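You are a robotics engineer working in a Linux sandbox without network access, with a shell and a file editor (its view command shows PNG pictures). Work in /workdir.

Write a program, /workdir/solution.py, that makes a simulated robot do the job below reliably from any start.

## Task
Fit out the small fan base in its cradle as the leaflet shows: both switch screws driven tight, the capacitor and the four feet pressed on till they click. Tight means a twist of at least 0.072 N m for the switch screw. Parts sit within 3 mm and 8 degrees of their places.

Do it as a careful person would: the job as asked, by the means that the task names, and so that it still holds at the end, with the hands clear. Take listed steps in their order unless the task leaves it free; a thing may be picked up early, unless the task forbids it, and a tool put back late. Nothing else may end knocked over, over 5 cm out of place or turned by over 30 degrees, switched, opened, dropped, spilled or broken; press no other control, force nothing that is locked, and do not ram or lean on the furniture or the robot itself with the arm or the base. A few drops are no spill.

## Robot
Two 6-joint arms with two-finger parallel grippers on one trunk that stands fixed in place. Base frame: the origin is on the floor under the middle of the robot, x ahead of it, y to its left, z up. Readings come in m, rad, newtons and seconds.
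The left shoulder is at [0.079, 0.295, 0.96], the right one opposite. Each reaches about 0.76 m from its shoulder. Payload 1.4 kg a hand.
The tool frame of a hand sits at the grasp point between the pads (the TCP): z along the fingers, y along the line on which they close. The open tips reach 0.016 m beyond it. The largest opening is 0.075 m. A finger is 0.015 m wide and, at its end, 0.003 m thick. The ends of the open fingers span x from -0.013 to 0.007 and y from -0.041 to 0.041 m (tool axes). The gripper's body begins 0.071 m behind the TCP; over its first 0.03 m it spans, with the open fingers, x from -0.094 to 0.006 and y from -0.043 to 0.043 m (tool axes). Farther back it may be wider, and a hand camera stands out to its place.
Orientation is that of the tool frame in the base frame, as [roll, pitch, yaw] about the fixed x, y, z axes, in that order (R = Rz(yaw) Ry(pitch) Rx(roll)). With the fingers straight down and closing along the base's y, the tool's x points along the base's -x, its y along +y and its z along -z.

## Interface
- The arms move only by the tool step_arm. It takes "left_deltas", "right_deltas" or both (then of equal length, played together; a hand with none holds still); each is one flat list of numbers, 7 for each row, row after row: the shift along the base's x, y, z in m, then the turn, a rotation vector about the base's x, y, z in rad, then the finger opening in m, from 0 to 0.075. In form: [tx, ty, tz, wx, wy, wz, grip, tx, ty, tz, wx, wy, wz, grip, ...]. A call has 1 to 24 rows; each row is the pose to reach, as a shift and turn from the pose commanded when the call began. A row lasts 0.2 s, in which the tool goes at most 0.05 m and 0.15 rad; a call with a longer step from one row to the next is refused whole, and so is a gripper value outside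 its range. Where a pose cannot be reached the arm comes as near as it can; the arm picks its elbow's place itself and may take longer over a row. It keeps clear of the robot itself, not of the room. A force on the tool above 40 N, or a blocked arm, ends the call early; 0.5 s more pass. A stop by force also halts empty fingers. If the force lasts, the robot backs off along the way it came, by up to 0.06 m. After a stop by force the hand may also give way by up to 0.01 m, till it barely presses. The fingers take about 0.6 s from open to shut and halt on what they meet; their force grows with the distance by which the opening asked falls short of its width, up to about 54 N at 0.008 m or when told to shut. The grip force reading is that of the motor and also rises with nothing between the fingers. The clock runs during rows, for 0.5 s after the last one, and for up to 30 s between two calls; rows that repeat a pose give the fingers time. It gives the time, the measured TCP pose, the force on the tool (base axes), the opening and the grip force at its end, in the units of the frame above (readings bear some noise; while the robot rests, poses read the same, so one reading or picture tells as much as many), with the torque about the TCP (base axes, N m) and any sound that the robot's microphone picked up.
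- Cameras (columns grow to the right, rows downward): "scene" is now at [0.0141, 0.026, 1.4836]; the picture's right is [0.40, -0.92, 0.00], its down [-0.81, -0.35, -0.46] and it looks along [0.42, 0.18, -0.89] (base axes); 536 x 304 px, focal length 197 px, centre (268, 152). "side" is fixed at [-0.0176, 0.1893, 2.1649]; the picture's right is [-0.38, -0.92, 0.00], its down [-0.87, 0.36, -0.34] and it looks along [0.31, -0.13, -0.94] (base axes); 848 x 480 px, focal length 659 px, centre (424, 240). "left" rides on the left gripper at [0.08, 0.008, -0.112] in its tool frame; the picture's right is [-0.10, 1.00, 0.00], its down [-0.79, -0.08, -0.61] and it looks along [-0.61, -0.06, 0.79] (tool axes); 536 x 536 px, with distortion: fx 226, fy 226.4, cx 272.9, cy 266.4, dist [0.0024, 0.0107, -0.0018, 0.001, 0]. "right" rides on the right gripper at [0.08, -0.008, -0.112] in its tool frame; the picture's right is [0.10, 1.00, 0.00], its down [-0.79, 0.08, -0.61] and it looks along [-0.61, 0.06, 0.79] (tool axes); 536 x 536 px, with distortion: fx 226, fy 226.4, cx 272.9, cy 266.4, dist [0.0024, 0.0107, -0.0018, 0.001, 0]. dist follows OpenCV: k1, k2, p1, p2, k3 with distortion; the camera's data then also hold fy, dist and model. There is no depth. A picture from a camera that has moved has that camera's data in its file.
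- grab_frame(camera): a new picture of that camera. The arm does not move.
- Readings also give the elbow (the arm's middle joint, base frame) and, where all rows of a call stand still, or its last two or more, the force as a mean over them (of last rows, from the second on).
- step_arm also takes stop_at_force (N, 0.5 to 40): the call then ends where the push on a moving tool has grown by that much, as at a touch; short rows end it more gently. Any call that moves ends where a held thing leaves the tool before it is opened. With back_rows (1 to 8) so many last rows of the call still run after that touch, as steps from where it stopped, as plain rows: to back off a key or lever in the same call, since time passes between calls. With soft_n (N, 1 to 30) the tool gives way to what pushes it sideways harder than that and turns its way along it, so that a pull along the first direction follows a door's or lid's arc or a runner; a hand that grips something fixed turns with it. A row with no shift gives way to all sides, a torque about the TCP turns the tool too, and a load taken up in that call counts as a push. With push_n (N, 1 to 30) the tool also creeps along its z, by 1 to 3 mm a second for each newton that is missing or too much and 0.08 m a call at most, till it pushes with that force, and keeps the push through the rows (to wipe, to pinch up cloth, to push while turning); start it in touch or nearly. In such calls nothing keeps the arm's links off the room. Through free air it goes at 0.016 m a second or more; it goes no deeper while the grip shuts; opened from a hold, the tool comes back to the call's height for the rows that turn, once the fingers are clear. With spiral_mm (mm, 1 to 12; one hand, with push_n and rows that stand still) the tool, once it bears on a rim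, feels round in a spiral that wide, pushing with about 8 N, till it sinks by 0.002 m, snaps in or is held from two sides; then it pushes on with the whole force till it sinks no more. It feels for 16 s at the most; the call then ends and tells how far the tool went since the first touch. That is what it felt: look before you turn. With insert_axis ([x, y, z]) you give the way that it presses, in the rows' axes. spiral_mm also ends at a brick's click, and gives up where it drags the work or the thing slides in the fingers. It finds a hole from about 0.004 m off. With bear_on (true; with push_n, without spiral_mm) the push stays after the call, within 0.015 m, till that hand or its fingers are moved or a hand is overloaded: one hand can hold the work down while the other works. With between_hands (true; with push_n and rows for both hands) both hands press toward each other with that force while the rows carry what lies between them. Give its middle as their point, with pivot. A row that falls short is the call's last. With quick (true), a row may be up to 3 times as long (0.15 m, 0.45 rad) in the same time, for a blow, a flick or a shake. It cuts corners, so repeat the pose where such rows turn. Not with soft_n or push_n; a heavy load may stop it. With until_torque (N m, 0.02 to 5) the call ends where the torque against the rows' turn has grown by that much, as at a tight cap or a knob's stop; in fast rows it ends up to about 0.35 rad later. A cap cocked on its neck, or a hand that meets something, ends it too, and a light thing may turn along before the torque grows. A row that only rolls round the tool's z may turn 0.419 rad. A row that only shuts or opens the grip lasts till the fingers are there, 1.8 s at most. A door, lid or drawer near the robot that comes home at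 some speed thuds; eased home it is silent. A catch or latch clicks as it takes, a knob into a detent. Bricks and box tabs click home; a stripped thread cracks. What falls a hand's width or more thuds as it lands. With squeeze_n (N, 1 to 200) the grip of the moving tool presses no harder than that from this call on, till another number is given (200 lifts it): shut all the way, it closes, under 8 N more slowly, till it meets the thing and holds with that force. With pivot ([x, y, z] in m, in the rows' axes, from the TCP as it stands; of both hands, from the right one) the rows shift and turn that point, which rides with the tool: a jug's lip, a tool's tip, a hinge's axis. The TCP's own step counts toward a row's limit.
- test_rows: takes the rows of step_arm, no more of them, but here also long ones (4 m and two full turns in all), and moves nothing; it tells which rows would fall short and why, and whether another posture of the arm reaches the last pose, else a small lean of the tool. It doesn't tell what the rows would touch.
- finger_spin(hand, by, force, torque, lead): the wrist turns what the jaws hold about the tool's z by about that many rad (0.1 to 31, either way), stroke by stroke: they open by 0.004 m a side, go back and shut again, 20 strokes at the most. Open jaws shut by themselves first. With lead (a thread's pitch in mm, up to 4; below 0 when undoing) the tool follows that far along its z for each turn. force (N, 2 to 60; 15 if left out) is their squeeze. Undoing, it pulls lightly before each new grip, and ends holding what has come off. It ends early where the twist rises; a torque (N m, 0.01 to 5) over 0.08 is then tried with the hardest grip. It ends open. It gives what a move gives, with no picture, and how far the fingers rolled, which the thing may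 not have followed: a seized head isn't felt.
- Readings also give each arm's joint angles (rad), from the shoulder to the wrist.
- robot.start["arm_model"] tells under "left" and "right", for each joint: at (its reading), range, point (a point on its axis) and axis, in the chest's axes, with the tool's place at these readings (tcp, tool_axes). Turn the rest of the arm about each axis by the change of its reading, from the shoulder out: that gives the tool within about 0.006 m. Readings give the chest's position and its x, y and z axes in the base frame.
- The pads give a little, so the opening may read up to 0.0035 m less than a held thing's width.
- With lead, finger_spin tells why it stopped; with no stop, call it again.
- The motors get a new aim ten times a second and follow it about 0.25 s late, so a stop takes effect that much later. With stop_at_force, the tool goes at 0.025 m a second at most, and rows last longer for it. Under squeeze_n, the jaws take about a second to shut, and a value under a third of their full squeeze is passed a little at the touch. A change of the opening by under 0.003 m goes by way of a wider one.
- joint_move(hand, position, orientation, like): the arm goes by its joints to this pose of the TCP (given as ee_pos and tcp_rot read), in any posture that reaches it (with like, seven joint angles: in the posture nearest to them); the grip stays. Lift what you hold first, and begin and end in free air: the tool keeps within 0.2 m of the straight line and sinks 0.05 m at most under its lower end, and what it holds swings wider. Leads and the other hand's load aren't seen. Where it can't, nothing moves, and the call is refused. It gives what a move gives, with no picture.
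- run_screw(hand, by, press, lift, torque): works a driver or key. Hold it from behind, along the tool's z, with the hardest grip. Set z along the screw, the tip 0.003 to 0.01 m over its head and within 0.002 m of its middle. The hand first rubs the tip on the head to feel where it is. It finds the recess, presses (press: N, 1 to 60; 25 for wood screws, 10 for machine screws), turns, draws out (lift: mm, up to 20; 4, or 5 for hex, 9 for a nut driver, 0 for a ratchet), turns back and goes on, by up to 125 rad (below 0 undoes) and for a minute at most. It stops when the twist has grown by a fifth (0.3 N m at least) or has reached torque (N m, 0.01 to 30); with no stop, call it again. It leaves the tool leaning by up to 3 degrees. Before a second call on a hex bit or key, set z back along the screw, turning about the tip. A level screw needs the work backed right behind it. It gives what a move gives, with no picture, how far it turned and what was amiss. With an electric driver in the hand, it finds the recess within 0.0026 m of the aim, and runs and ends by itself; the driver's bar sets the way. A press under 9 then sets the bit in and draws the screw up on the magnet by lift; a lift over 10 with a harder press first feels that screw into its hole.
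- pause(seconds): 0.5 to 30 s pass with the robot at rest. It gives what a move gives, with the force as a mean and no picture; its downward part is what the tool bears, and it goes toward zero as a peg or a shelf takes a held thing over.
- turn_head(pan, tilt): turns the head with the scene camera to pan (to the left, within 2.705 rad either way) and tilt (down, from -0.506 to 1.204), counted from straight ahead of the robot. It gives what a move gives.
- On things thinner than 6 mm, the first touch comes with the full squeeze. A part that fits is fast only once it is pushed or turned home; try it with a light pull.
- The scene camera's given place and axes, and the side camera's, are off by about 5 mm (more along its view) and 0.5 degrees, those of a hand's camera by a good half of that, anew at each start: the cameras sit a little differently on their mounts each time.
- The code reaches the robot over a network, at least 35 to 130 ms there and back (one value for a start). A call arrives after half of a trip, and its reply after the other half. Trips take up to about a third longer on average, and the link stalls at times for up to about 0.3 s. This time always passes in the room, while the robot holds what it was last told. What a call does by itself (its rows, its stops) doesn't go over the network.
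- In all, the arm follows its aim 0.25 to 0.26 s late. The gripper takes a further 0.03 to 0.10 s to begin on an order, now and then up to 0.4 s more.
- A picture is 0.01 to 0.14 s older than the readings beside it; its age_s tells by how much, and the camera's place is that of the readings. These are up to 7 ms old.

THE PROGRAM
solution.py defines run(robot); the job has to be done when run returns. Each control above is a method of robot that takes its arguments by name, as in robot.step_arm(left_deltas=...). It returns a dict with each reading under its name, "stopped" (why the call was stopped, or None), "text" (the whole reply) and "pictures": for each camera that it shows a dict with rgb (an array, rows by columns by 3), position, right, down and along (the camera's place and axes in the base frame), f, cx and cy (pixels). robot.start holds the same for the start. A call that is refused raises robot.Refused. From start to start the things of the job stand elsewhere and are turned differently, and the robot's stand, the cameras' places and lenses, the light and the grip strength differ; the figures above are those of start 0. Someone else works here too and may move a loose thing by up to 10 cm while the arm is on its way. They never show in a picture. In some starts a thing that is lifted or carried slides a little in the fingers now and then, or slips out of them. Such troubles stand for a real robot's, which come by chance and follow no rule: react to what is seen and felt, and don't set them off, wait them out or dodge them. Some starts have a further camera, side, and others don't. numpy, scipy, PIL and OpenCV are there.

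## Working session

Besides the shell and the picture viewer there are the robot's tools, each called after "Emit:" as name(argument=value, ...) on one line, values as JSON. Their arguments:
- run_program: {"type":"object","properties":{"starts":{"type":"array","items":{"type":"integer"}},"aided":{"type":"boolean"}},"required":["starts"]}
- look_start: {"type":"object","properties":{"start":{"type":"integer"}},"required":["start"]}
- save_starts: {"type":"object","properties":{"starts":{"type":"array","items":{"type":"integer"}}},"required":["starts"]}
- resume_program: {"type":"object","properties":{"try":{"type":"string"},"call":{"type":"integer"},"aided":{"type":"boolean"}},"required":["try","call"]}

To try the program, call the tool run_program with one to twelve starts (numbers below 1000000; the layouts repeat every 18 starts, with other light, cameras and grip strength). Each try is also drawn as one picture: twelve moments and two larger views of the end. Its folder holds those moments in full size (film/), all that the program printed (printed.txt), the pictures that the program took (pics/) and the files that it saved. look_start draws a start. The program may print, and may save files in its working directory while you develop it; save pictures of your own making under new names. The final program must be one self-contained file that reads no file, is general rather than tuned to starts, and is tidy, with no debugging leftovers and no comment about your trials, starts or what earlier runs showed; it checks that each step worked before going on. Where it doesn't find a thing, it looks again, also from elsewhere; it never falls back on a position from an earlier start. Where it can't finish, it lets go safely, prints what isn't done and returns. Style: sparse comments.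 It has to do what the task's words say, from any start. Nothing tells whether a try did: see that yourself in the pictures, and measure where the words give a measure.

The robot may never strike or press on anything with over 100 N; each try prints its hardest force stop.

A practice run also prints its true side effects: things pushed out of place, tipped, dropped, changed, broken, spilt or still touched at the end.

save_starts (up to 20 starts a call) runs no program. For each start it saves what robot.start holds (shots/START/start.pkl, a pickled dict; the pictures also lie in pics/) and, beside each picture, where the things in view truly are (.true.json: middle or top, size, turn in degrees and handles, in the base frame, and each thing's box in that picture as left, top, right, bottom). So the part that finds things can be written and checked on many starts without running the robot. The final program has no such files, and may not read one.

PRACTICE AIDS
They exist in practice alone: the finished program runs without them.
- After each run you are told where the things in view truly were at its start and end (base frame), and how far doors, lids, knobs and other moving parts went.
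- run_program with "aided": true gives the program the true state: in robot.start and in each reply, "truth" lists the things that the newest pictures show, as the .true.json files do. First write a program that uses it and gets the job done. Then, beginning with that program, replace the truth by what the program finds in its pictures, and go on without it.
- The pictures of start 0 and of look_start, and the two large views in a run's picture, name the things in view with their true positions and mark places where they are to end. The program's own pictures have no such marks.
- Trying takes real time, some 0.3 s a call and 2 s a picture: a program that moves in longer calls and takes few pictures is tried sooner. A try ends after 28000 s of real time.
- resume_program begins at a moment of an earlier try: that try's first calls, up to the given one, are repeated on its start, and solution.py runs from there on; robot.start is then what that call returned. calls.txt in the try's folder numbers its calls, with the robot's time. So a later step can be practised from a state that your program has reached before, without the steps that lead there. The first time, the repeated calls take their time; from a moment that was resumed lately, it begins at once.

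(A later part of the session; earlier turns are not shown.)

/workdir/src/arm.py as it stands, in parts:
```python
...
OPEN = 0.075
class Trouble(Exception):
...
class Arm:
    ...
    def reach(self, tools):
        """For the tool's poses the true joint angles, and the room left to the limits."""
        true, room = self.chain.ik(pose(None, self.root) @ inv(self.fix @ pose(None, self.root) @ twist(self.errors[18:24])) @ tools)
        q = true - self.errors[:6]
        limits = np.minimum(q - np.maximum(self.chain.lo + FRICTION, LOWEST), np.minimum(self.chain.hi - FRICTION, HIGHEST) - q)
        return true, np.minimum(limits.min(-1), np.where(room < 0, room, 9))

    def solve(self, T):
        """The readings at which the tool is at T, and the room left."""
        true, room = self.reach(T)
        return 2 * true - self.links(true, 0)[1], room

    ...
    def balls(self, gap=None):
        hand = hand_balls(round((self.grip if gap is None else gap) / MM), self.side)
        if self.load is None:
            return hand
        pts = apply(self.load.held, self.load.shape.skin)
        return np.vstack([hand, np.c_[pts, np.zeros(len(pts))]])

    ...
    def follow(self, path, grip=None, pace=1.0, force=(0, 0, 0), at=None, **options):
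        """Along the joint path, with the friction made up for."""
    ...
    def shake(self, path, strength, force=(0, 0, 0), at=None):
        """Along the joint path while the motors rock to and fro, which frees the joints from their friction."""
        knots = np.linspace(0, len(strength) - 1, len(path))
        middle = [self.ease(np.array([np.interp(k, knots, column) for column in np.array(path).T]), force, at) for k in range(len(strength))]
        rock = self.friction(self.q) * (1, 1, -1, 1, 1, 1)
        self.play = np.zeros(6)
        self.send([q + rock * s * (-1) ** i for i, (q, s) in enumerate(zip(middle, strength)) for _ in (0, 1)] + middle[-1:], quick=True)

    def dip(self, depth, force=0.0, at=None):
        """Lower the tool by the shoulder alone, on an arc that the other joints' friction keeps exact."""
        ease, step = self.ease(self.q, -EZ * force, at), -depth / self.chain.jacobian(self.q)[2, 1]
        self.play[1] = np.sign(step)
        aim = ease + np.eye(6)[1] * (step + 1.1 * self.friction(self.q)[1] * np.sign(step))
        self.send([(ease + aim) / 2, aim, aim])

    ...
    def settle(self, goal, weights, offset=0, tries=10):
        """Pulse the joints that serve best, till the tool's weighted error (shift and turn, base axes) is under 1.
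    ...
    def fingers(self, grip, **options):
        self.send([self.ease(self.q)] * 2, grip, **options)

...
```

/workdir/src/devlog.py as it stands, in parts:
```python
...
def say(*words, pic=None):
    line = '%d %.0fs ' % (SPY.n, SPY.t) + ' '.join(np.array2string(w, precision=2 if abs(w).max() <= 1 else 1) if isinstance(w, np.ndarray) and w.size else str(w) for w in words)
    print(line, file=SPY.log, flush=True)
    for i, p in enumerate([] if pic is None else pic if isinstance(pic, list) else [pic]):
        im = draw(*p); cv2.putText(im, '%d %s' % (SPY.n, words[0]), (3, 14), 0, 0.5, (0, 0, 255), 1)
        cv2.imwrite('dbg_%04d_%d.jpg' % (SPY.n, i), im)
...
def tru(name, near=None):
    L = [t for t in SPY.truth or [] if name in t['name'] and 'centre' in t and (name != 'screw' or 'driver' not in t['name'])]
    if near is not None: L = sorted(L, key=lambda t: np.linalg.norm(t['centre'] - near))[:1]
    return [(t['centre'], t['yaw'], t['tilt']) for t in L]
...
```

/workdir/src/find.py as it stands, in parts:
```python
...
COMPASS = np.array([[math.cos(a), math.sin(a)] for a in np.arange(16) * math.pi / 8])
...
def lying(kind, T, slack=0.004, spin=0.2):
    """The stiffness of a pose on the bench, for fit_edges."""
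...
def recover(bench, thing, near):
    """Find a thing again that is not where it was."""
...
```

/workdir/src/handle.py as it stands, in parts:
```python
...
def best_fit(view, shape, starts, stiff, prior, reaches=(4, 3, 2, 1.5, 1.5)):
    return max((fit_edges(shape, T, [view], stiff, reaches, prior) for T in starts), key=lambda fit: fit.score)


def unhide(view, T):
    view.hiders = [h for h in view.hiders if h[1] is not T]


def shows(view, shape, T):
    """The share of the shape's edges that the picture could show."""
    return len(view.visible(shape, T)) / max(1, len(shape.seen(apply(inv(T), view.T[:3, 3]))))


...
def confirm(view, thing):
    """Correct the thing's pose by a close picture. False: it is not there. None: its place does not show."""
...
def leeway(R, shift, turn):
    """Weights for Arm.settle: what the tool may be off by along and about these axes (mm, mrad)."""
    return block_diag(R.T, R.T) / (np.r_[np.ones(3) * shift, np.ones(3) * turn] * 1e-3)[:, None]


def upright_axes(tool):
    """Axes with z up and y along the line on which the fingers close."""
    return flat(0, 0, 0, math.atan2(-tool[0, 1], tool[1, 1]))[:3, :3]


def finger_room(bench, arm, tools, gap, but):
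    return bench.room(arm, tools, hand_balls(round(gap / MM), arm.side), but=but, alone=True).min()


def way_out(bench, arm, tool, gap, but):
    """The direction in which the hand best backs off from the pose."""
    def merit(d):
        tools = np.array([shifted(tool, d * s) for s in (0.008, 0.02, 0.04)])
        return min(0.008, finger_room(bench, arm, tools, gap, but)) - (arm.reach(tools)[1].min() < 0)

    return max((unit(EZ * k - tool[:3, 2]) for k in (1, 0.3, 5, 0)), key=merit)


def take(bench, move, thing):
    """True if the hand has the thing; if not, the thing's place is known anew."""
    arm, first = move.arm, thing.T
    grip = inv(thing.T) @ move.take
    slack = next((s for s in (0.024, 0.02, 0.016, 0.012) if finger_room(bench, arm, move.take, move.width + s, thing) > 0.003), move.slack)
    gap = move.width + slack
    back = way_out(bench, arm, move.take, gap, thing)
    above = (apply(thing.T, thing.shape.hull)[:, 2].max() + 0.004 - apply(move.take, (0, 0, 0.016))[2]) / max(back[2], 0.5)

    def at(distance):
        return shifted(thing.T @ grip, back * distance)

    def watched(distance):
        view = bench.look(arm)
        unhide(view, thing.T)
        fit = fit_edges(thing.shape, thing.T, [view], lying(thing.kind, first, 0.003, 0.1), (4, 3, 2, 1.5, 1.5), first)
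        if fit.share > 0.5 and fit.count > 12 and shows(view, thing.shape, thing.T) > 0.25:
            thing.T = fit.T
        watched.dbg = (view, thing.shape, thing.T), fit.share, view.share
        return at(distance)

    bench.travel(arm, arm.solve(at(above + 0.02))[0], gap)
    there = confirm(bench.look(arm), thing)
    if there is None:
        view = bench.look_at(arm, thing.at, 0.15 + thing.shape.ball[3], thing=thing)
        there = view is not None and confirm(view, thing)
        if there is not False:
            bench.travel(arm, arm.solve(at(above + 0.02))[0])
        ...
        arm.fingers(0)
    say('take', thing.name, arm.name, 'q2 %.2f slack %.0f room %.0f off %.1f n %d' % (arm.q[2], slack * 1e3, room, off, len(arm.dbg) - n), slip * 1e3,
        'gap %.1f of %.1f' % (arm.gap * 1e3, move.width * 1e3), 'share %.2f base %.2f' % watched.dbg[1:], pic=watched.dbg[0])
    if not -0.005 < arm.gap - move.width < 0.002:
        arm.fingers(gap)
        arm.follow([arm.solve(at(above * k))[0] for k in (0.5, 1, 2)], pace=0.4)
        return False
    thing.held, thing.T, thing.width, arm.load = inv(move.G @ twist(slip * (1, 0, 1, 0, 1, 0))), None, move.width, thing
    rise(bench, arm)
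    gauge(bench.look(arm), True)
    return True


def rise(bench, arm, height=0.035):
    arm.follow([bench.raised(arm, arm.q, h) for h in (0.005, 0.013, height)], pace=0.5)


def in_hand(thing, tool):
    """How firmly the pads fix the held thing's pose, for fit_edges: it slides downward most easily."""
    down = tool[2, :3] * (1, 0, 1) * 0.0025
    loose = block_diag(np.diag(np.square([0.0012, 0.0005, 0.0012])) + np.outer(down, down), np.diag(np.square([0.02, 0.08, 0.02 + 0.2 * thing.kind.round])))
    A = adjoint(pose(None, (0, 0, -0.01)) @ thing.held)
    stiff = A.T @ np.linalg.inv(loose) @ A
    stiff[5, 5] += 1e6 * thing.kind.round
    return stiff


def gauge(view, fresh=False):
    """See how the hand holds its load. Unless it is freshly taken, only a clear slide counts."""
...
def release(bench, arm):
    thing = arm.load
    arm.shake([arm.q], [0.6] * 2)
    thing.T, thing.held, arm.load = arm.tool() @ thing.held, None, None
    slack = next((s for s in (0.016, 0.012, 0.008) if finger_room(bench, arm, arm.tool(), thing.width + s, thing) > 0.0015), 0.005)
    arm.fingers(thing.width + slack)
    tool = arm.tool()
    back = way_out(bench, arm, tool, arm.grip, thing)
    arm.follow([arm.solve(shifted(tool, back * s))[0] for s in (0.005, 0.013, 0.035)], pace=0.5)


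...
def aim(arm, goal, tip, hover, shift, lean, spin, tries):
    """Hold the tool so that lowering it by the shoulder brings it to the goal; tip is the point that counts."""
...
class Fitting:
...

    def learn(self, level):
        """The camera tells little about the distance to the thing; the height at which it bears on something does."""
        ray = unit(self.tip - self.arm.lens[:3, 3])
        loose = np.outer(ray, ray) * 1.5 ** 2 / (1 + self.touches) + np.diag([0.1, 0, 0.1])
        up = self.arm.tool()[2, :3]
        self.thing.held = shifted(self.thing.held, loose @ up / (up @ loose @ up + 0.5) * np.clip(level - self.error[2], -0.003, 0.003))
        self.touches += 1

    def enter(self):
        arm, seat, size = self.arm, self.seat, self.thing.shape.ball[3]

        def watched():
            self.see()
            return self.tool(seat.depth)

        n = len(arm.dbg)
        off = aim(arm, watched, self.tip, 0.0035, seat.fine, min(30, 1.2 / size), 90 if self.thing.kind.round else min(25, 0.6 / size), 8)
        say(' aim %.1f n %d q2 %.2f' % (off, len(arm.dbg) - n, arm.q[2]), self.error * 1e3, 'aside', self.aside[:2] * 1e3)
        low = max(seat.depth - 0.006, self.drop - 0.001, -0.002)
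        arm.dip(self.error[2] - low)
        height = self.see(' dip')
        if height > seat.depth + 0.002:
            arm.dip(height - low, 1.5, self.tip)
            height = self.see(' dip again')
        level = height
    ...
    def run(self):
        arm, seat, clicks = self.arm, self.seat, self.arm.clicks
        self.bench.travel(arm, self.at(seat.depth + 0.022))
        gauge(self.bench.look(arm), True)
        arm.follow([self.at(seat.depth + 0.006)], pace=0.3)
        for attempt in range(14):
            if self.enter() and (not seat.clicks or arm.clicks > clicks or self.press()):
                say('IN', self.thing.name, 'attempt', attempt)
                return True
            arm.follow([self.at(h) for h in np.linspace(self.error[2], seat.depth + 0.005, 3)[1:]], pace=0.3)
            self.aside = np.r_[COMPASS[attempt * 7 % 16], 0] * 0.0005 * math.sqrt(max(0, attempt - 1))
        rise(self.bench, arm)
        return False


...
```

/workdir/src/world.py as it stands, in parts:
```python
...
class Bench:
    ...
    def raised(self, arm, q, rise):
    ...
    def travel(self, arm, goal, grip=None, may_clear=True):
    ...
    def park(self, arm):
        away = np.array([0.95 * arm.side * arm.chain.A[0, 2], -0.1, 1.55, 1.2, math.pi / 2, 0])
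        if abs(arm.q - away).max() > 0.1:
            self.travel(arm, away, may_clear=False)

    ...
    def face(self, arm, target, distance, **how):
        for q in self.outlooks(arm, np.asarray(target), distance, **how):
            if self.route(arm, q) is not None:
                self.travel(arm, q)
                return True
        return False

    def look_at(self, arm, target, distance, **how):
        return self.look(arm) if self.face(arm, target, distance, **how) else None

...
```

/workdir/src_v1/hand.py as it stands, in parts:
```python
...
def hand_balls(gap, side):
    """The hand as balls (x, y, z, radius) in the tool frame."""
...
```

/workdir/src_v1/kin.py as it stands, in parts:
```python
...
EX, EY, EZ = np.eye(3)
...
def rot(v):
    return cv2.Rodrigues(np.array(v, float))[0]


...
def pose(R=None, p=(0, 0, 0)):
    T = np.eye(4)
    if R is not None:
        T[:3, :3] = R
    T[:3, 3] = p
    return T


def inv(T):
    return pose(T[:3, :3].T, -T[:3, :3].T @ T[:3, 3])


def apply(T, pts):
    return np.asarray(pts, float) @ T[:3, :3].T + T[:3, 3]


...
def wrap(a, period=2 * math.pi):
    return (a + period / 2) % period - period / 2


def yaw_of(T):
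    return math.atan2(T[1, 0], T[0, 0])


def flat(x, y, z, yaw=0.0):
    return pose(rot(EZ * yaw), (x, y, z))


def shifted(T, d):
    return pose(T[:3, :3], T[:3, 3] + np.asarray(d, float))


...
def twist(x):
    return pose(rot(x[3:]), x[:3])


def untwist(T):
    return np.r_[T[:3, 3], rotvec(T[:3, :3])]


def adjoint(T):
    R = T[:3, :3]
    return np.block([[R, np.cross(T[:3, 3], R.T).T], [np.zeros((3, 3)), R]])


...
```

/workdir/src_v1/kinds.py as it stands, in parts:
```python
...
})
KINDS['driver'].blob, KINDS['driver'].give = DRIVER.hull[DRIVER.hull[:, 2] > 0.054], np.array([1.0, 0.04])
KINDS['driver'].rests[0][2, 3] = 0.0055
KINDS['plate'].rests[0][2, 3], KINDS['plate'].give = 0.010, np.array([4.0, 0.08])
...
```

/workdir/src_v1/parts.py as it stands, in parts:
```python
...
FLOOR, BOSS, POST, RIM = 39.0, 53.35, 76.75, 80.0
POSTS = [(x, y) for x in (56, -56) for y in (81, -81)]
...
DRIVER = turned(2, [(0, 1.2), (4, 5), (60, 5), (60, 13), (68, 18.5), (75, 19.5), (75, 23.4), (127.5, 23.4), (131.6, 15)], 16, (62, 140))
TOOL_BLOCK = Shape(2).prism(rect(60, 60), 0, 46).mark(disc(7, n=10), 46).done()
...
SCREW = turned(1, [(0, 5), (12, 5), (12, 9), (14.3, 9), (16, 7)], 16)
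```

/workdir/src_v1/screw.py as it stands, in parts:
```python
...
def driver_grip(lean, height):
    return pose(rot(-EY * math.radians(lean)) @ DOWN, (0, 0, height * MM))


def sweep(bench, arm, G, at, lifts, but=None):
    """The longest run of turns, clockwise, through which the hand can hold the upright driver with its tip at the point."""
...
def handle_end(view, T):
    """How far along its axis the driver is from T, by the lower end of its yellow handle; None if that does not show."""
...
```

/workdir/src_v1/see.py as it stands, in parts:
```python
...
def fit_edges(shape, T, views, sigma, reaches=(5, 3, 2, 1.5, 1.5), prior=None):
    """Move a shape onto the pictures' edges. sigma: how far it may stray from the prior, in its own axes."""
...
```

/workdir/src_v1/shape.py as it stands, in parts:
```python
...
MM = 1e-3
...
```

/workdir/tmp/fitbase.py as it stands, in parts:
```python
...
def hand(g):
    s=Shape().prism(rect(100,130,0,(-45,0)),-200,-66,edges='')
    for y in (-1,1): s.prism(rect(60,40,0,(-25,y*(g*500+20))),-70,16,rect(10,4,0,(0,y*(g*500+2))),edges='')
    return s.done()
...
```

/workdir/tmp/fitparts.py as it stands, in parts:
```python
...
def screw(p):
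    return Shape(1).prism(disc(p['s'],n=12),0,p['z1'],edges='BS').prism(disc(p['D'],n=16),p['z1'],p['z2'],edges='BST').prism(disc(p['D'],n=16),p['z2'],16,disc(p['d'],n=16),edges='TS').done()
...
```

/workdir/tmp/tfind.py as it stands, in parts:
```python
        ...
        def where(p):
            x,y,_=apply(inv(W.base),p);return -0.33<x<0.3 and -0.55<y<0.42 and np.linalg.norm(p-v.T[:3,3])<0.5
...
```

```bash
cd /workdir; python - <<'EOF'
def sub(f,a,b,n=1):
    s=open(f).read(); assert a in s,(f,a); open(f,'w').write(s.replace(a,b,n))
H='/workdir/src/handle.py'
s=open(H).read()
i=s.index('def finger_room(');j=s.index('def in_hand(')
s=s[:i]+'''def finger_room(bench, arm, tools, gap, but):
    return bench.room(arm, tools, hand_balls(round(gap / MM), arm.side), but=but, alone=True)


def way_out(bench, arm, tool, balls, but=None):
    """The direction, in the plane of the pads, in which the hand best backs off from the pose."""
    def merit(d):
        tools = np.array([shifted(tool, d * s) for s in (0.006, 0.012, 0.02, 0.03, 0.045, 0.06)])
        room = np.minimum(0.012, bench.room(arm, tools, balls, but=but, alone=True))
        return room.mean() + room.min() + 0.003 * d[2] - 0.001 * d @ tool[:3, 2] - 0.02 * np.mean(arm.reach(tools)[1] < 0)

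    ways = [tool[:3, :3] @ (math.sin(a), 0, -math.cos(a)) for a in np.radians(np.arange(-90, 91, 10))]
    return max((d for d in ways if d[2] > 0.6), key=merit)


def back_off(bench, arm, but=None, least=0.03):
    """Leave a tight place, until there is room to travel."""
    tool = arm.tool()
    back = way_out(bench, arm, tool, arm.balls(), but)
    path = []
    for s in (0.005, 0.013, 0.02, 0.03, 0.045, 0.06, 0.08):
        q, room = arm.solve(shifted(tool, back * s))
        path.append(q if room > 0 else bench.raised(arm, arm.q, s))
        if s >= least and bench.room(arm, arm.tool(path[-1]), alone=True)[0] > 0.015:
            break
    arm.follow(path, pace=0.5)


def take(bench, move, thing):
    """True if the hand has the thing; if not, the thing's place is known anew."""
    arm, first = move.arm, thing.T
    grip = inv(thing.T) @ move.take
    slack = next((s for s in (0.024, 0.02, 0.016, 0.012) if finger_room(bench, arm, move.take, move.width + s, thing)[0] > 0.004), move.slack)
    gap = move.width + slack
    back = way_out(bench, arm, move.take, hand_balls(round(gap / MM), arm.side), thing)
    above = max(0.006, (apply(thing.T, thing.shape.hull)[:, 2].max() + 0.004 - apply(move.take, (0, 0, 0.016))[2]) / back[2])

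    def at(distance):
        return shifted(thing.T @ grip, back * distance)

    def room(*distances):
        return finger_room(bench, arm, [at(s) for s in distances], gap, thing).min()

    def watched(distance):
        view = bench.look(arm)
        unhide(view, thing.T)
        fit = fit_edges(thing.shape, thing.T, [view], lying(thing.kind, first, 0.003, 0.1), (4, 3, 2, 1.5, 1.5), first)
        if fit.share > 0.5 and fit.count > 12 and shows(view, thing.shape, thing.T) > 0.25:
            thing.T = fit.T
        watched.dbg = (view, thing.shape, thing.T), fit.share, view.share
        return at(distance)

    stops = [0, above, above + 0.018]
    while room(stops[-1]) < 0.012 and len(stops) < 7 and arm.reach(at(stops[-1] + 0.015))[1] > 0:
        stops.append(stops[-1] + 0.015)
    bench.travel(arm, arm.solve(at(stops[-1]))[0], gap)
    there = confirm(bench.look(arm), thing)
    if there is None:
        view = bench.look_at(arm, thing.at, 0.15 + thing.shape.ball[3], thing=thing)
        there = view is not None and confirm(view, thing)
        if there is not False:
            bench.travel(arm, arm.solve(at(stops[-1]))[0])
            bench.look(arm)
    if there is False:
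        recover(bench, thing, thing.at)
        return False
    if arm.reach(at(0))[1] < 0 or room(0) < move.room - 0.002:
        say('grip no longer fits')
        return False
    axes, n = upright_axes(move.take), len(arm.dbg)
    for near, far in reversed(list(zip(stops, stops[1:]))):
        tight = min(room(near, (near + far) / 2) + 0.002, 1 if near else slack / 2) / MM
        if tight < 7:
            arm.settle(lambda: watched(far), leeway(axes, (max(1.2, tight / 2.5), max(1.0, tight / 3.5), 4), 30), tries=6)
        arm.follow([arm.solve(at(s))[0] for s in ((near + far) / 2, near + 0.001)], pace=0.3)
    off = arm.settle(lambda: watched(0), leeway(axes, np.array([1.3, 1.0, 1]) * thing.kind.ease, (35, 70, 40)), tries=10)
    slip = untwist(inv(at(0)) @ arm.tool())
    if off < 2.5:
        arm.fingers(0)
    say('take', thing.name, arm.name, 'q2 %.2f slack %.0f room %.0f off %.1f n %d' % (arm.q[2], slack * 1e3, tight, off, len(arm.dbg) - n), slip * 1e3,
        'gap %.1f of %.1f' % (arm.gap * 1e3, move.width * 1e3), 'share %.2f base %.2f' % watched.dbg[1:], pic=watched.dbg[0])
    if not -0.005 < arm.gap - move.width < 0.002:
        arm.fingers(gap)
        arm.follow([arm.solve(at(s))[0] for s in stops[1:]], pace=0.4)
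        return False
    thing.held, thing.T, thing.width, arm.load = inv(move.G @ twist(slip * (1, 0, 1, 0, 1, 0))), None, move.width, thing
    back_off(bench, arm)
    gauge(bench.look(arm), True)
    return True


'''+s[j:]
open(H,'w').write(s)
sub(H,'thing.width + s, thing) > 0.0015), 0.005)','thing.width + s, thing)[0] > 0.0015), 0.005)')
sub(H,'''    tool = arm.tool()
    back = way_out(bench, arm, tool, arm.grip, thing)
    arm.follow([arm.solve(shifted(tool, back * s))[0] for s in (0.005, 0.013, 0.035)], pace=0.5)
''','''    back_off(bench, arm, thing)
''')
sub(H,'        rise(self.bench, arm)\n','        back_off(self.bench, arm)\n')
sub(H,'            rise(bench, arm)\n','            back_off(bench, arm)\n')
sub(H,'''        self.bench.travel(arm, self.at(seat.depth + 0.022))
        gauge(self.bench.look(arm), True)
        arm.follow([self.at(seat.depth + 0.006)], pace=0.3)
''','''        heights = seat.depth + np.array([0.02, 0.03, 0.045, 0.06])
        high = next((h for h in heights if self.bench.room(arm, self.tool(h), alone=True)[0] > 0.012), heights[-1])
        self.bench.travel(arm, self.bench.raised(arm, self.at(seat.depth), high - seat.depth))
        gauge(self.bench.look(arm), True)
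        if self.bench.room(arm, self.tool(seat.depth + 0.008), alone=True)[0] < 0.006:
            arm.settle(lambda: self.watched(high), leeway(np.eye(3), (1.5, 1.5, 6), 30), tries=4)
        arm.follow([self.at(h) for h in np.linspace(high, seat.depth + 0.006, 4)[1:]], pace=0.3)
''')
sub(H,'''        arm, seat, size = self.arm, self.seat, self.thing.shape.ball[3]

        def watched():
            self.see()
            return self.tool(seat.depth)

''','''        arm, seat, size = self.arm, self.seat, self.thing.shape.ball[3]
''')
sub(H,'aim(arm, watched, self.tip','aim(arm, lambda: self.watched(seat.depth), self.tip')
sub(H,'''    def learn(self, level):''','''    def watched(self, height):
        self.see()
        return self.tool(height)

    def learn(self, level):''')
K='/workdir/src/kinds.py'
sub(K,"DRIVER.hull[:, 2] > 0.054","DRIVER.hull[:, 2] > 0.059")
sub(K,"rests[0][2, 3] = 0.0055","rests[0][2, 3] = 0.006")
S='/workdir/src/screw.py'
s=open(S).read()
s+='''

class Stand:
    """A hole that the driver can stand in: in its block, or in a post of the base while it changes hands."""

    def __init__(self, top, depth, play, block=None):
        self.own, self.depth, self.play, self.block = np.array(top), depth, play, block

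    def top(self, bench):
        return apply(self.block.T if self.block else bench.base, self.own)

    def yaws(self, bench, arm, G, driver):
        return sweep(bench, arm, G, self.top(bench), (-self.depth, 0.008), driver)

    def look(self, bench, arm):
        view = bench.look(arm)
        if self.block:
            unhide(view, self.block.T)
            first = self.block.T
            starts = [shifted(first, np.r_[d, 0] * 0.004) for d in ((0, 0), *COMPASS[::4])]
            fit = best_fit(view, TOOL_BLOCK, starts, lying(self.block.kind, first, 0.003, 0.03), first, (5, 4, 3, 2, 1.5, 1.5))
            say('  block', 'share %.2f n %d base %.2f' % (fit.share, fit.count, view.share), (fit.T - first)[:3, 3] * 1e3, pic=(view, TOOL_BLOCK, fit.T))
            if fit.share > 0.45:
                self.block.T = fit.T
            view.hiders.append((TOOL_BLOCK, self.block.T, 0))
        return view


def middle(yaws):
    return yaws[len(yaws) // 2]


class Driving:
    """Turns the screws by swinging the hand round the upright driver, a quarter turn at a time."""
    GRIPS = [(lean, height) for lean in (20, 30, 40, 48, 56, 63, 70) for height in (82, 100)]
    STROKE, HEAD, RECESS = math.radians(112), 0.016, 0.0028

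    def __init__(self, bench):
        self.bench, self.arm = bench, None
        self.driver, block = (next((t for t in bench.things if t.name == name), None) for name in ('driver', 'tool block'))
        if self.driver is None or block is None:
            raise Trouble('the driver or its block is not to be found')
        self.block, self.posts = Stand((0, 0, 0.046), 0.04, 0.001, block), [Stand(np.r_[at, POST] * MM, 0.02, 0.0007) for at in POSTS[2:]]
        self.stand, self.home = self.block, yaw_of(self.driver.T)

    def facing(self):
        """The held driver's pose in the tool frame, turned about its axis so that x points away from the hand."""
        x = self.driver.held[2, :3]
        return self.driver.held @ flat(0, 0, 0, math.atan2(x[1], x[0]))

    def tip(self):
        return (self.arm.tool() @ self.driver.held)[:3, 3]

    def tool(self, tip, yaw):
        return flat(*tip, yaw) @ inv(self.facing())

    def see(self, stand=None):
        view = stand.look(self.bench, self.arm) if stand else self.bench.look(self.arm)
        slide = handle_end(view, view.load)
        if slide is not None:
            self.driver.held = self.driver.held @ pose(None, EZ * slide)
        if slide is None or abs(slide) > 0.001: say('  slide', slide)
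        self.view = view
        return view

    def swing(self, point):
        """Turn the driver about its handle, as it does in the pads, so that its tip lies on the upright line through the point."""
        d = apply(inv(self.arm.tool() @ self.driver.held), np.r_[point[:2], self.tip()[2]]) / 0.11
        self.driver.held = self.driver.held @ pose(None, EZ * 0.11) @ pose(rot((d[1], -d[0], 0))) @ pose(None, -EZ * 0.11)

    def sight(self, view, stand, wide):
        """Find how the driver leans in its stand."""
        driver, top = self.driver, stand.top(self.bench)
        unhide(view, driver.T)
        hinge = pose(None, EZ * (top[2] - driver.T[2, 3]))
        prior = pose(driver.T[:3, :3], top) @ inv(hinge)
        A = adjoint(inv(hinge))
        stiff = A.T @ np.diag(1 / np.square([stand.play, stand.play, 0.001] + [0.1 if wide else 0.015] * 2 + [1e-3])) @ A
        leans = [(0, 0)] + ([d * r for r, n in ((0.06, 3), (0.12, 2), (0.18, 1)) for d in COMPASS[::n]] if wide else list(COMPASS[::4] * 0.03))
        fit = best_fit(view, DRIVER, [prior @ hinge @ pose(rot((*d, 0))) @ inv(hinge) for d in leans], stiff, prior, (6, 4, 3, 2, 1.5, 1.5))
        say('  sight', 'share %.2f n %d' % (fit.share, fit.count), 'lean', fit.T[:2, 2] * 1e3, 'tip z %.1f' % (fit.T[2, 3] * 1e3), tru('screwdriver'), pic=(view, DRIVER, fit.T))
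        if fit.share > 0.35:
            driver.T = fit.T
        return fit.share > 0.35

    def take(self, arm, G, yaw):
        bench, driver, stand = self.bench, self.driver, self.stand
        bench.park(bench.other(arm))

        def at(back):
            """The closing pads set it upright between them; along them the hand goes by how it leans."""
            top, turn = stand.top(bench), flat(0, 0, 0, yaw)
            lean = pose(rot(EY * math.asin(driver.T[:3, 2] @ turn[:3, 0])))
            return pose(None, top) @ turn @ lean @ pose(None, EZ * (driver.T[2, 3] - top[2])) @ G @ pose(None, -EZ * back)

        def watched(back):
            self.sight(stand.look(bench, arm), stand, False)
            return at(back)

        arm.grip = OPEN
        if not (bench.face(arm, stand.top(bench) + EZ * 0.05, 0.22) and self.sight(stand.look(bench, arm), stand, True)):
            raise Trouble('the driver is not in its stand')
        bench.travel(arm, arm.solve(at(0.05))[0])
        arm.follow([arm.solve(watched(0.025))[0], arm.solve(at(0))[0]], pace=0.4)
        off = arm.settle(lambda: watched(0), leeway(flat(0, 0, 0, yaw)[:3, :3], (2, 1.3, 2), (20, 25, 50)), tries=6)
        arm.fingers(0)
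        say('take driver', arm.name, 'off %.1f gap %.1f' % (off, arm.gap * 1e3), tru('screwdriver'))
        if not 0.017 < arm.gap < 0.026:
            arm.fingers(OPEN)
            back_off(bench, arm, driver, 0.06)
            raise Trouble('the driver is not gripped')
        stand.look(bench, arm)
        slip = untwist(inv(at(0)) @ arm.tool())
        driver.held = inv(G @ twist(slip * (1, 0, 1, 0, 1, 0))) @ flat(0, 0, 0, yaw_of(driver.T) - yaw)
        depth, start = stand.top(bench)[2] - driver.T[2, 3], arm.tool()
        driver.T, driver.width, arm.load, self.arm, self.stand = None, 0.0234, driver, arm, None
        axis = (start @ driver.held)[:3, 2]
        arm.follow([arm.solve(shifted(start, axis * s))[0] for s in np.linspace(0, depth + 0.015, 6)[1:]], pace=0.3)
        view = self.see()
        unhide(view, view.load)
        T = view.tool @ self.facing()
        fit = fit_edges(DRIVER, T, [view], [3e-4, 0.002, 3e-4, 0.02, 0.002, 0.001], (5, 4, 3, 2, 1.5, 1.5))
        say('  in hand', 'share %.2f' % fit.share, untwist(inv(T) @ fit.T) * 1e3, 'grip', untwist(G @ self.facing()) * 1e3, tru('screwdriver'), pic=(view, DRIVER, fit.T))
        if fit.share > 0.4:
            driver.held = inv(view.tool) @ fit.T @ inv(self.facing()) @ driver.held

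    def hover(self, point, yaw, stand=None):
        arm, tool = self.arm, self.tool(point, yaw)
        self.bench.travel(arm, self.bench.raised(arm, arm.solve(tool)[0], 0.03))
        self.see(stand)
        arm.follow([arm.solve(self.tool(point + EZ * 0.008, yaw))[0]], pace=0.3)

    def point(self, where, yaw, fine, stand=None):
        def watched():
            self.see(stand)
            return self.tool(where(), yaw)

        n = len(self.arm.dbg)
        off = aim(self.arm, watched, self.driver.held[:3, 3], 0.005, fine, 30, 70, 6)
        say(' point %.1f n %d q2 %.2f' % (off, len(self.arm.dbg) - n, self.arm.q[2]), (self.tip() - where()) * 1e3)

    def put(self, stand, yaw):
        bench, arm, driver = self.bench, self.arm, self.driver
        self.hover(stand.top(bench), yaw, stand)

        def depth():
            self.see(stand)
            say('  depth', (self.tip() - stand.top(bench)) * 1e3, tru('screwdriver'))
            return (stand.top(bench) - self.tip())[2]

        for aside in ((0, 0), (3, 0), (-3, 0), (0, 2.5), (0, -2.5), (5.5, 0), (-5.5, 0), (8, 0), (-8, 0)):
            aside = apply(flat(0, 0, 0, yaw), (*aside, 0)) * MM
            self.point(lambda: stand.top(bench) + aside, yaw, 1.0, stand)
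            arm.dip((self.tip() - stand.top(bench))[2] + 0.007)
            arm.shake([arm.q, arm.solve(self.tool(stand.top(bench) + aside - EZ * 0.009, yaw))[0]], [0.9] * 4, -EZ * 2, driver.held[:3, 3])
            if depth() > 0.005:
                break
            arm.follow([arm.solve(self.tool(stand.top(bench) + EZ * 0.008, yaw))[0]], pace=0.3)
        else:
            raise Trouble('the driver does not go into its stand')
        self.swing(stand.top(bench))
        deep = (stand.top(bench) - self.tip())[2]
        while deep < 0.04:
            path = [arm.solve(self.tool(stand.top(bench) - EZ * (deep + s), yaw))[0] for s in (0.006, 0.012)]
            arm.shake([arm.q] + path, [0.8] * 4, -EZ * 1.5, driver.held[:3, 3])
            before, deep = deep, depth()
            if deep < before + 0.003:
                break
        arm.shake([arm.q], [0.6] * 2)
        T, tool = arm.tool() @ driver.held, arm.tool()
        driver.T, driver.held, arm.load, self.arm, self.stand = flat(*(stand.top(bench) - EZ * deep), yaw_of(T)), None, None, None, stand
        arm.fingers(OPEN)
        arm.follow([arm.solve(tool @ pose(None, -EZ * s))[0] for s in (0.02, 0.04, 0.06)], pace=0.4)
        say('stood', 'deep %.1f' % (deep * 1e3), 'yaw off home %.0f' % math.degrees(wrap(yaw_of(T) - self.home)), tru('screwdriver'))

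    def turns(self, arm, G, seat):
        return sweep(self.bench, arm, G, apply(self.bench.base @ seat.T, EZ * self.HEAD), (-0.007, 0.007), self.driver)

    def ready(self, arm, G, seat, creep=0.0):
        """How much more than a stroke the hand can swing at the screw, also after the driver has crept in the pads."""
        leans = [G @ pose(rot(EY * a)) for a in {0, creep}]
        return min(np.ptp(yaws) if len(yaws) else 0 for yaws in (self.turns(arm, H, seat) for H in leans)) - self.STROKE

    def grips(self):
        return [(arm, driver_grip(lean, height), abs(lean - 45) / 30 + abs(height - 100) / 30) for arm in self.bench.arms for lean, height in self.GRIPS]

    def fetch(self, seats):
        """Get the driver into a hand that can turn the first of the screws, by way of a post if need be."""
        bench, driver = self.bench, self.driver
        for arm in bench.arms:
            arm.fix = np.eye(4)
        options = []
        for arm, G, cost in self.grips():
            spare = [self.ready(arm, G, seat, -0.1) for seat in seats]
            if spare[0] > 0:
                options.append((cost + sum(3 * (s <= 0) - min(max(s, 0), 0.5) for s in spare), arm, G))
        if self.stand is self.block:
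            direct = [(cost, arm, G, self.block.yaws(bench, arm, G, driver)) for cost, arm, G in options]
            direct = [option for option in direct if len(option[3]) > 2]
            if direct:
                _, arm, G, yaws = min(direct, key=lambda o: o[0])
                say('direct', arm.name, np.degrees(math.acos(-G[2, 2])), G[2, 3], np.degrees(yaws[[0, -1]]))
                return self.take(arm, G, middle(yaws))
            first = [(cost - 0.05 * min(12, len(yaws), max(len(p.yaws(bench, arm, G, driver)) for p in self.posts)) * 5, arm, G, yaws)
                     for arm, G, cost in self.grips() for yaws in [self.block.yaws(bench, arm, G, driver)] if len(yaws)]
            if not first:
                raise Trouble('the driver is out of reach')
            _, arm, G, yaws = min(first, key=lambda o: o[0])
            say('first', arm.name, np.degrees(math.acos(-G[2, 2])), G[2, 3], np.degrees(yaws[[0, -1]]))
            self.take(arm, G, middle(yaws))
        ways = []
        for post in self.posts if self.arm else [self.stand]:
            puts = post.yaws(bench, self.arm, inv(self.facing()), driver) if self.arm else np.zeros(9)
            for cost, arm, G in sorted(options, key=lambda o: o[0])[:6] if len(puts) else []:
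                yaws = post.yaws(bench, arm, G, driver)
                if len(yaws):
                    ways.append((cost + 5 / len(puts) + 5 / len(yaws), post, middle(puts), arm, G, middle(yaws)))
        if not ways:
            raise Trouble('no hand can turn the screw')
        _, post, put, arm, G, yaw = min(ways, key=lambda w: w[0])
        say('relay', post.own * 1e3, arm.name, np.degrees(math.acos(-G[2, 2])), G[2, 3])
        if self.arm:
            self.put(post, put)
        self.take(arm, G, yaw)

    def put_back(self):
        """Stand the driver in its block, turned as it was found."""
        bench, driver = self.bench, self.driver

        def edge(yaws):
            return 1 / np.minimum(np.arange(len(yaws)) + 1, len(yaws) - np.arange(len(yaws))) ** 2

        for last in (False, True):
            arm, G = self.arm, inv(self.facing())
            arm.fix = np.eye(4)
            ahead = yaw_of(G @ driver.held) - self.home
            yaws = self.block.yaws(bench, arm, G, driver)
            cost = (wrap(yaws + ahead) / 0.15) ** 2 + edge(yaws)
            if len(yaws) and (last or cost.min() < 3):
                return self.put(self.block, yaws[cost.argmin()])
            ways = []
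            for other, H, own in self.grips():
                c = self.block.yaws(bench, other, H, driver)
                for post in self.posts if len(c) else []:
                    a, b = post.yaws(bench, arm, G, driver), post.yaws(bench, other, H, driver)
                    if len(a) and len(b):
                        (A, B, C), (ea, eb, ec) = np.ix_(a, b, c), np.ix_(edge(a), edge(b), edge(c))
                        cost = (wrap(A + ahead - B + C) / 0.15) ** 2 + 3 * (ea + eb + ec)
                        i, j, _ = np.unravel_index(cost.argmin(), cost.shape)
                        ways.append((cost.min() + own, post, a[i], other, H, b[j]))
            if last or not ways:
                break
            _, post, put, other, H, yaw = min(ways, key=lambda w: w[0])
            say('relay back', post.own * 1e3, other.name, np.degrees(math.acos(-H[2, 2])), H[2, 3])
            self.put(post, put)
            self.take(other, H, yaw)
        raise Trouble('the driver cannot be put back')

    def tighten(self, seat, seats):
        bench, driver = self.bench, self.driver
        head = apply(bench.base @ seat.T, EZ * self.HEAD)
        deep, misses, twists, end = self.RECESS, 0, [], None
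        for stroke in range(self.MOST):
            if self.arm is None or self.ready(self.arm, inv(self.facing()), seat) < -0.1:
                self.fetch(seats)
                twists, end = [], None
            arm = self.arm
            yaws = self.turns(arm, inv(self.facing()), seat)
            span = min(self.STROKE, np.ptp(yaws))
            if end is None:
                end = middle(yaws) - span / 2
                self.hover(head + EZ * (self.RECESS - deep), end + span)
            end = np.clip(end, yaws[-1], yaws[0] - span)
            top = head + EZ * (self.RECESS - deep)
            now = end + wrap(yaw_of(arm.tool() @ self.facing()) - end - span / 2) + span / 2
            arm.follow([arm.solve(self.tool(top + EZ * 0.008, yaw))[0] for yaw in np.linspace(now, end + span, 8)[1:]])
            aside = np.array([(0, 0), (0, 0), (2.5, 0), (-2.5, 0), (0, 2), (0, -2), (5, 0), (-5, 0), (2.5, 2), (-2.5, -2), (2.5, -2), (-2.5, 2)][misses % 12]) * MM

            def place(yaw, z):
                return apply(flat(head[0], head[1], z, yaw), (*aside, 0))

            self.point(lambda: place(end + span, top[2]), end + span, 0.9)
            arm.dip(self.tip()[2] - top[2] + 0.006)
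            self.see()
            level, felt = self.tip()[2], []
            say(' dip', stroke, (self.tip() - top) * 1e3, 'aside', aside * 1e3)
            for piece in range(3 * (level > top[2] - 0.0052)):
                path = np.linspace(end + span * (1 - piece / 3), end + span * (2 - piece) / 3, 4)[1:]
                arm.follow([arm.solve(self.tool(place(yaw, level), yaw))[0] for yaw in path], force=-EZ * (5 if len(twists) < 15 else 7), at=driver.held[:3, 3])
                felt.append(arm.reply[arm.name + '_ft_torque'][2])
                if len(twists) > 2 and felt[-1] > np.median(twists, 0)[piece] + 0.22:
                    break
            tight = len(twists) > 2 and felt and felt[-1] > np.median(twists, 0)[len(felt) - 1] + 0.22
            self.see()
            sunk = top[2] - self.tip()[2]
            say(' end', stroke, (arm.tool() @ self.facing())[:3, :3].T @ (self.tip() - top) * 1e3, 'deep %.1f' % (deep * 1e3), 'felt', felt, 'lean %.0f' % math.degrees(math.acos(-driver.held[2, 2])),
                [(c[0][2], c[1]) for c in tru('screw', head)], pic=(self.view, SCREW, bench.base @ shifted(seat.T, EZ * (self.RECESS - deep))) if stroke % 6 == 0 else None)
            if felt and 0.0015 < sunk < 0.0052 and np.linalg.norm((self.tip() - head)[:2]) < 0.008:
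                self.swing(head)
                deep, misses = min(self.RECESS + 0.0055, deep + (sunk - self.RECESS) * 0.5), 0
                twists += [felt] * (len(felt) == 3)
            else:
                misses += 1
            tool = arm.tool()
            arm.follow([arm.solve(shifted(tool, EZ * z))[0] for z in (0.002, sunk + 0.008)], pace=0.5)
            if tight:
                say('TIGHT', stroke)
                return
        if self.MOST < 40: return
        raise Trouble('a switch screw is not tight')

    MOST = 60

    def run(self, seats):
        for k, seat in enumerate(seats):
            self.tighten(seat, seats[k:])
        self.put_back()
'''
open(S,'w').write(s)
EOF
sed -n 1,60p tmp/replay.py
```

```text
import os;os.environ['SRC']='kin shape see parts hand kinds arm world find plan devlog'
__name__='x'
exec(open('/workdir/tmp/truths.py').read())
TR=pickle.load(open('tmp/truths.pkl','rb'))
SHORT={'ballast weight':'weight','cord grommet':'grommet','piano switch':'switch','push-in foot':'foot','run capacitor':'capacitor','switch screw':'screw','terminal block':'terminal','vented base plate':'plate','yellow cross screwdriver':'driver'}
def short(n): return SHORT.get(n,n.replace('piano ',''))
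def true_base(st):
    t=[t for t in TR[st] if t['name']=='small fan base'][0];return flat(t['centre'][0],t['centre'][1],TABLE,math.radians(t['yaw']+90))
def true_bench(st):
    """bench with things from the truth and clutter from the pictures"""
    d=load_run(RUNS[st]);W=bench_of(d);M=W.base@inv(true_base(st));views=[]
    F=pickle.load(open(f'tmp/found{st}.pkl','rb'))[0]
    for t in TR[st]:
        n=short(t['name'])
        if n in KINDS:
            k=KINDS[n];r={58:1,90:2,180:3,78:1}.get(t['tilt'],0);c=apply(M,t['centre'])
            th=Thing(n,flat(c[0],c[1],TABLE,math.radians(t['yaw']+90)+yaw_of(M))@k.rests[r],r);W.things.append(th)
    for n,r,T in F:
        if n in('driver','tool block','parts block') and not any(t.name==n for t in W.things): W.things.append(Thing(n,T,0))
    for l in d['log']:
        v=View(pic_of(d,l['call']));v.arm=W.arms[HANDS.index(l['arm'])];v.q,v.play,v.gap=l['q'],l['play'],l['gap'];v.beside=(flat(0,0,3),0.075);W.dress(v);views.append(v)
    W.clutter=Clutter(W.base,[(v,screened(W,v,True)) for v in views]);W.ceiling=TABLE
    W.front=min(apply(inv(W.base),t.at)[0] for t in W.things)
    return W
```

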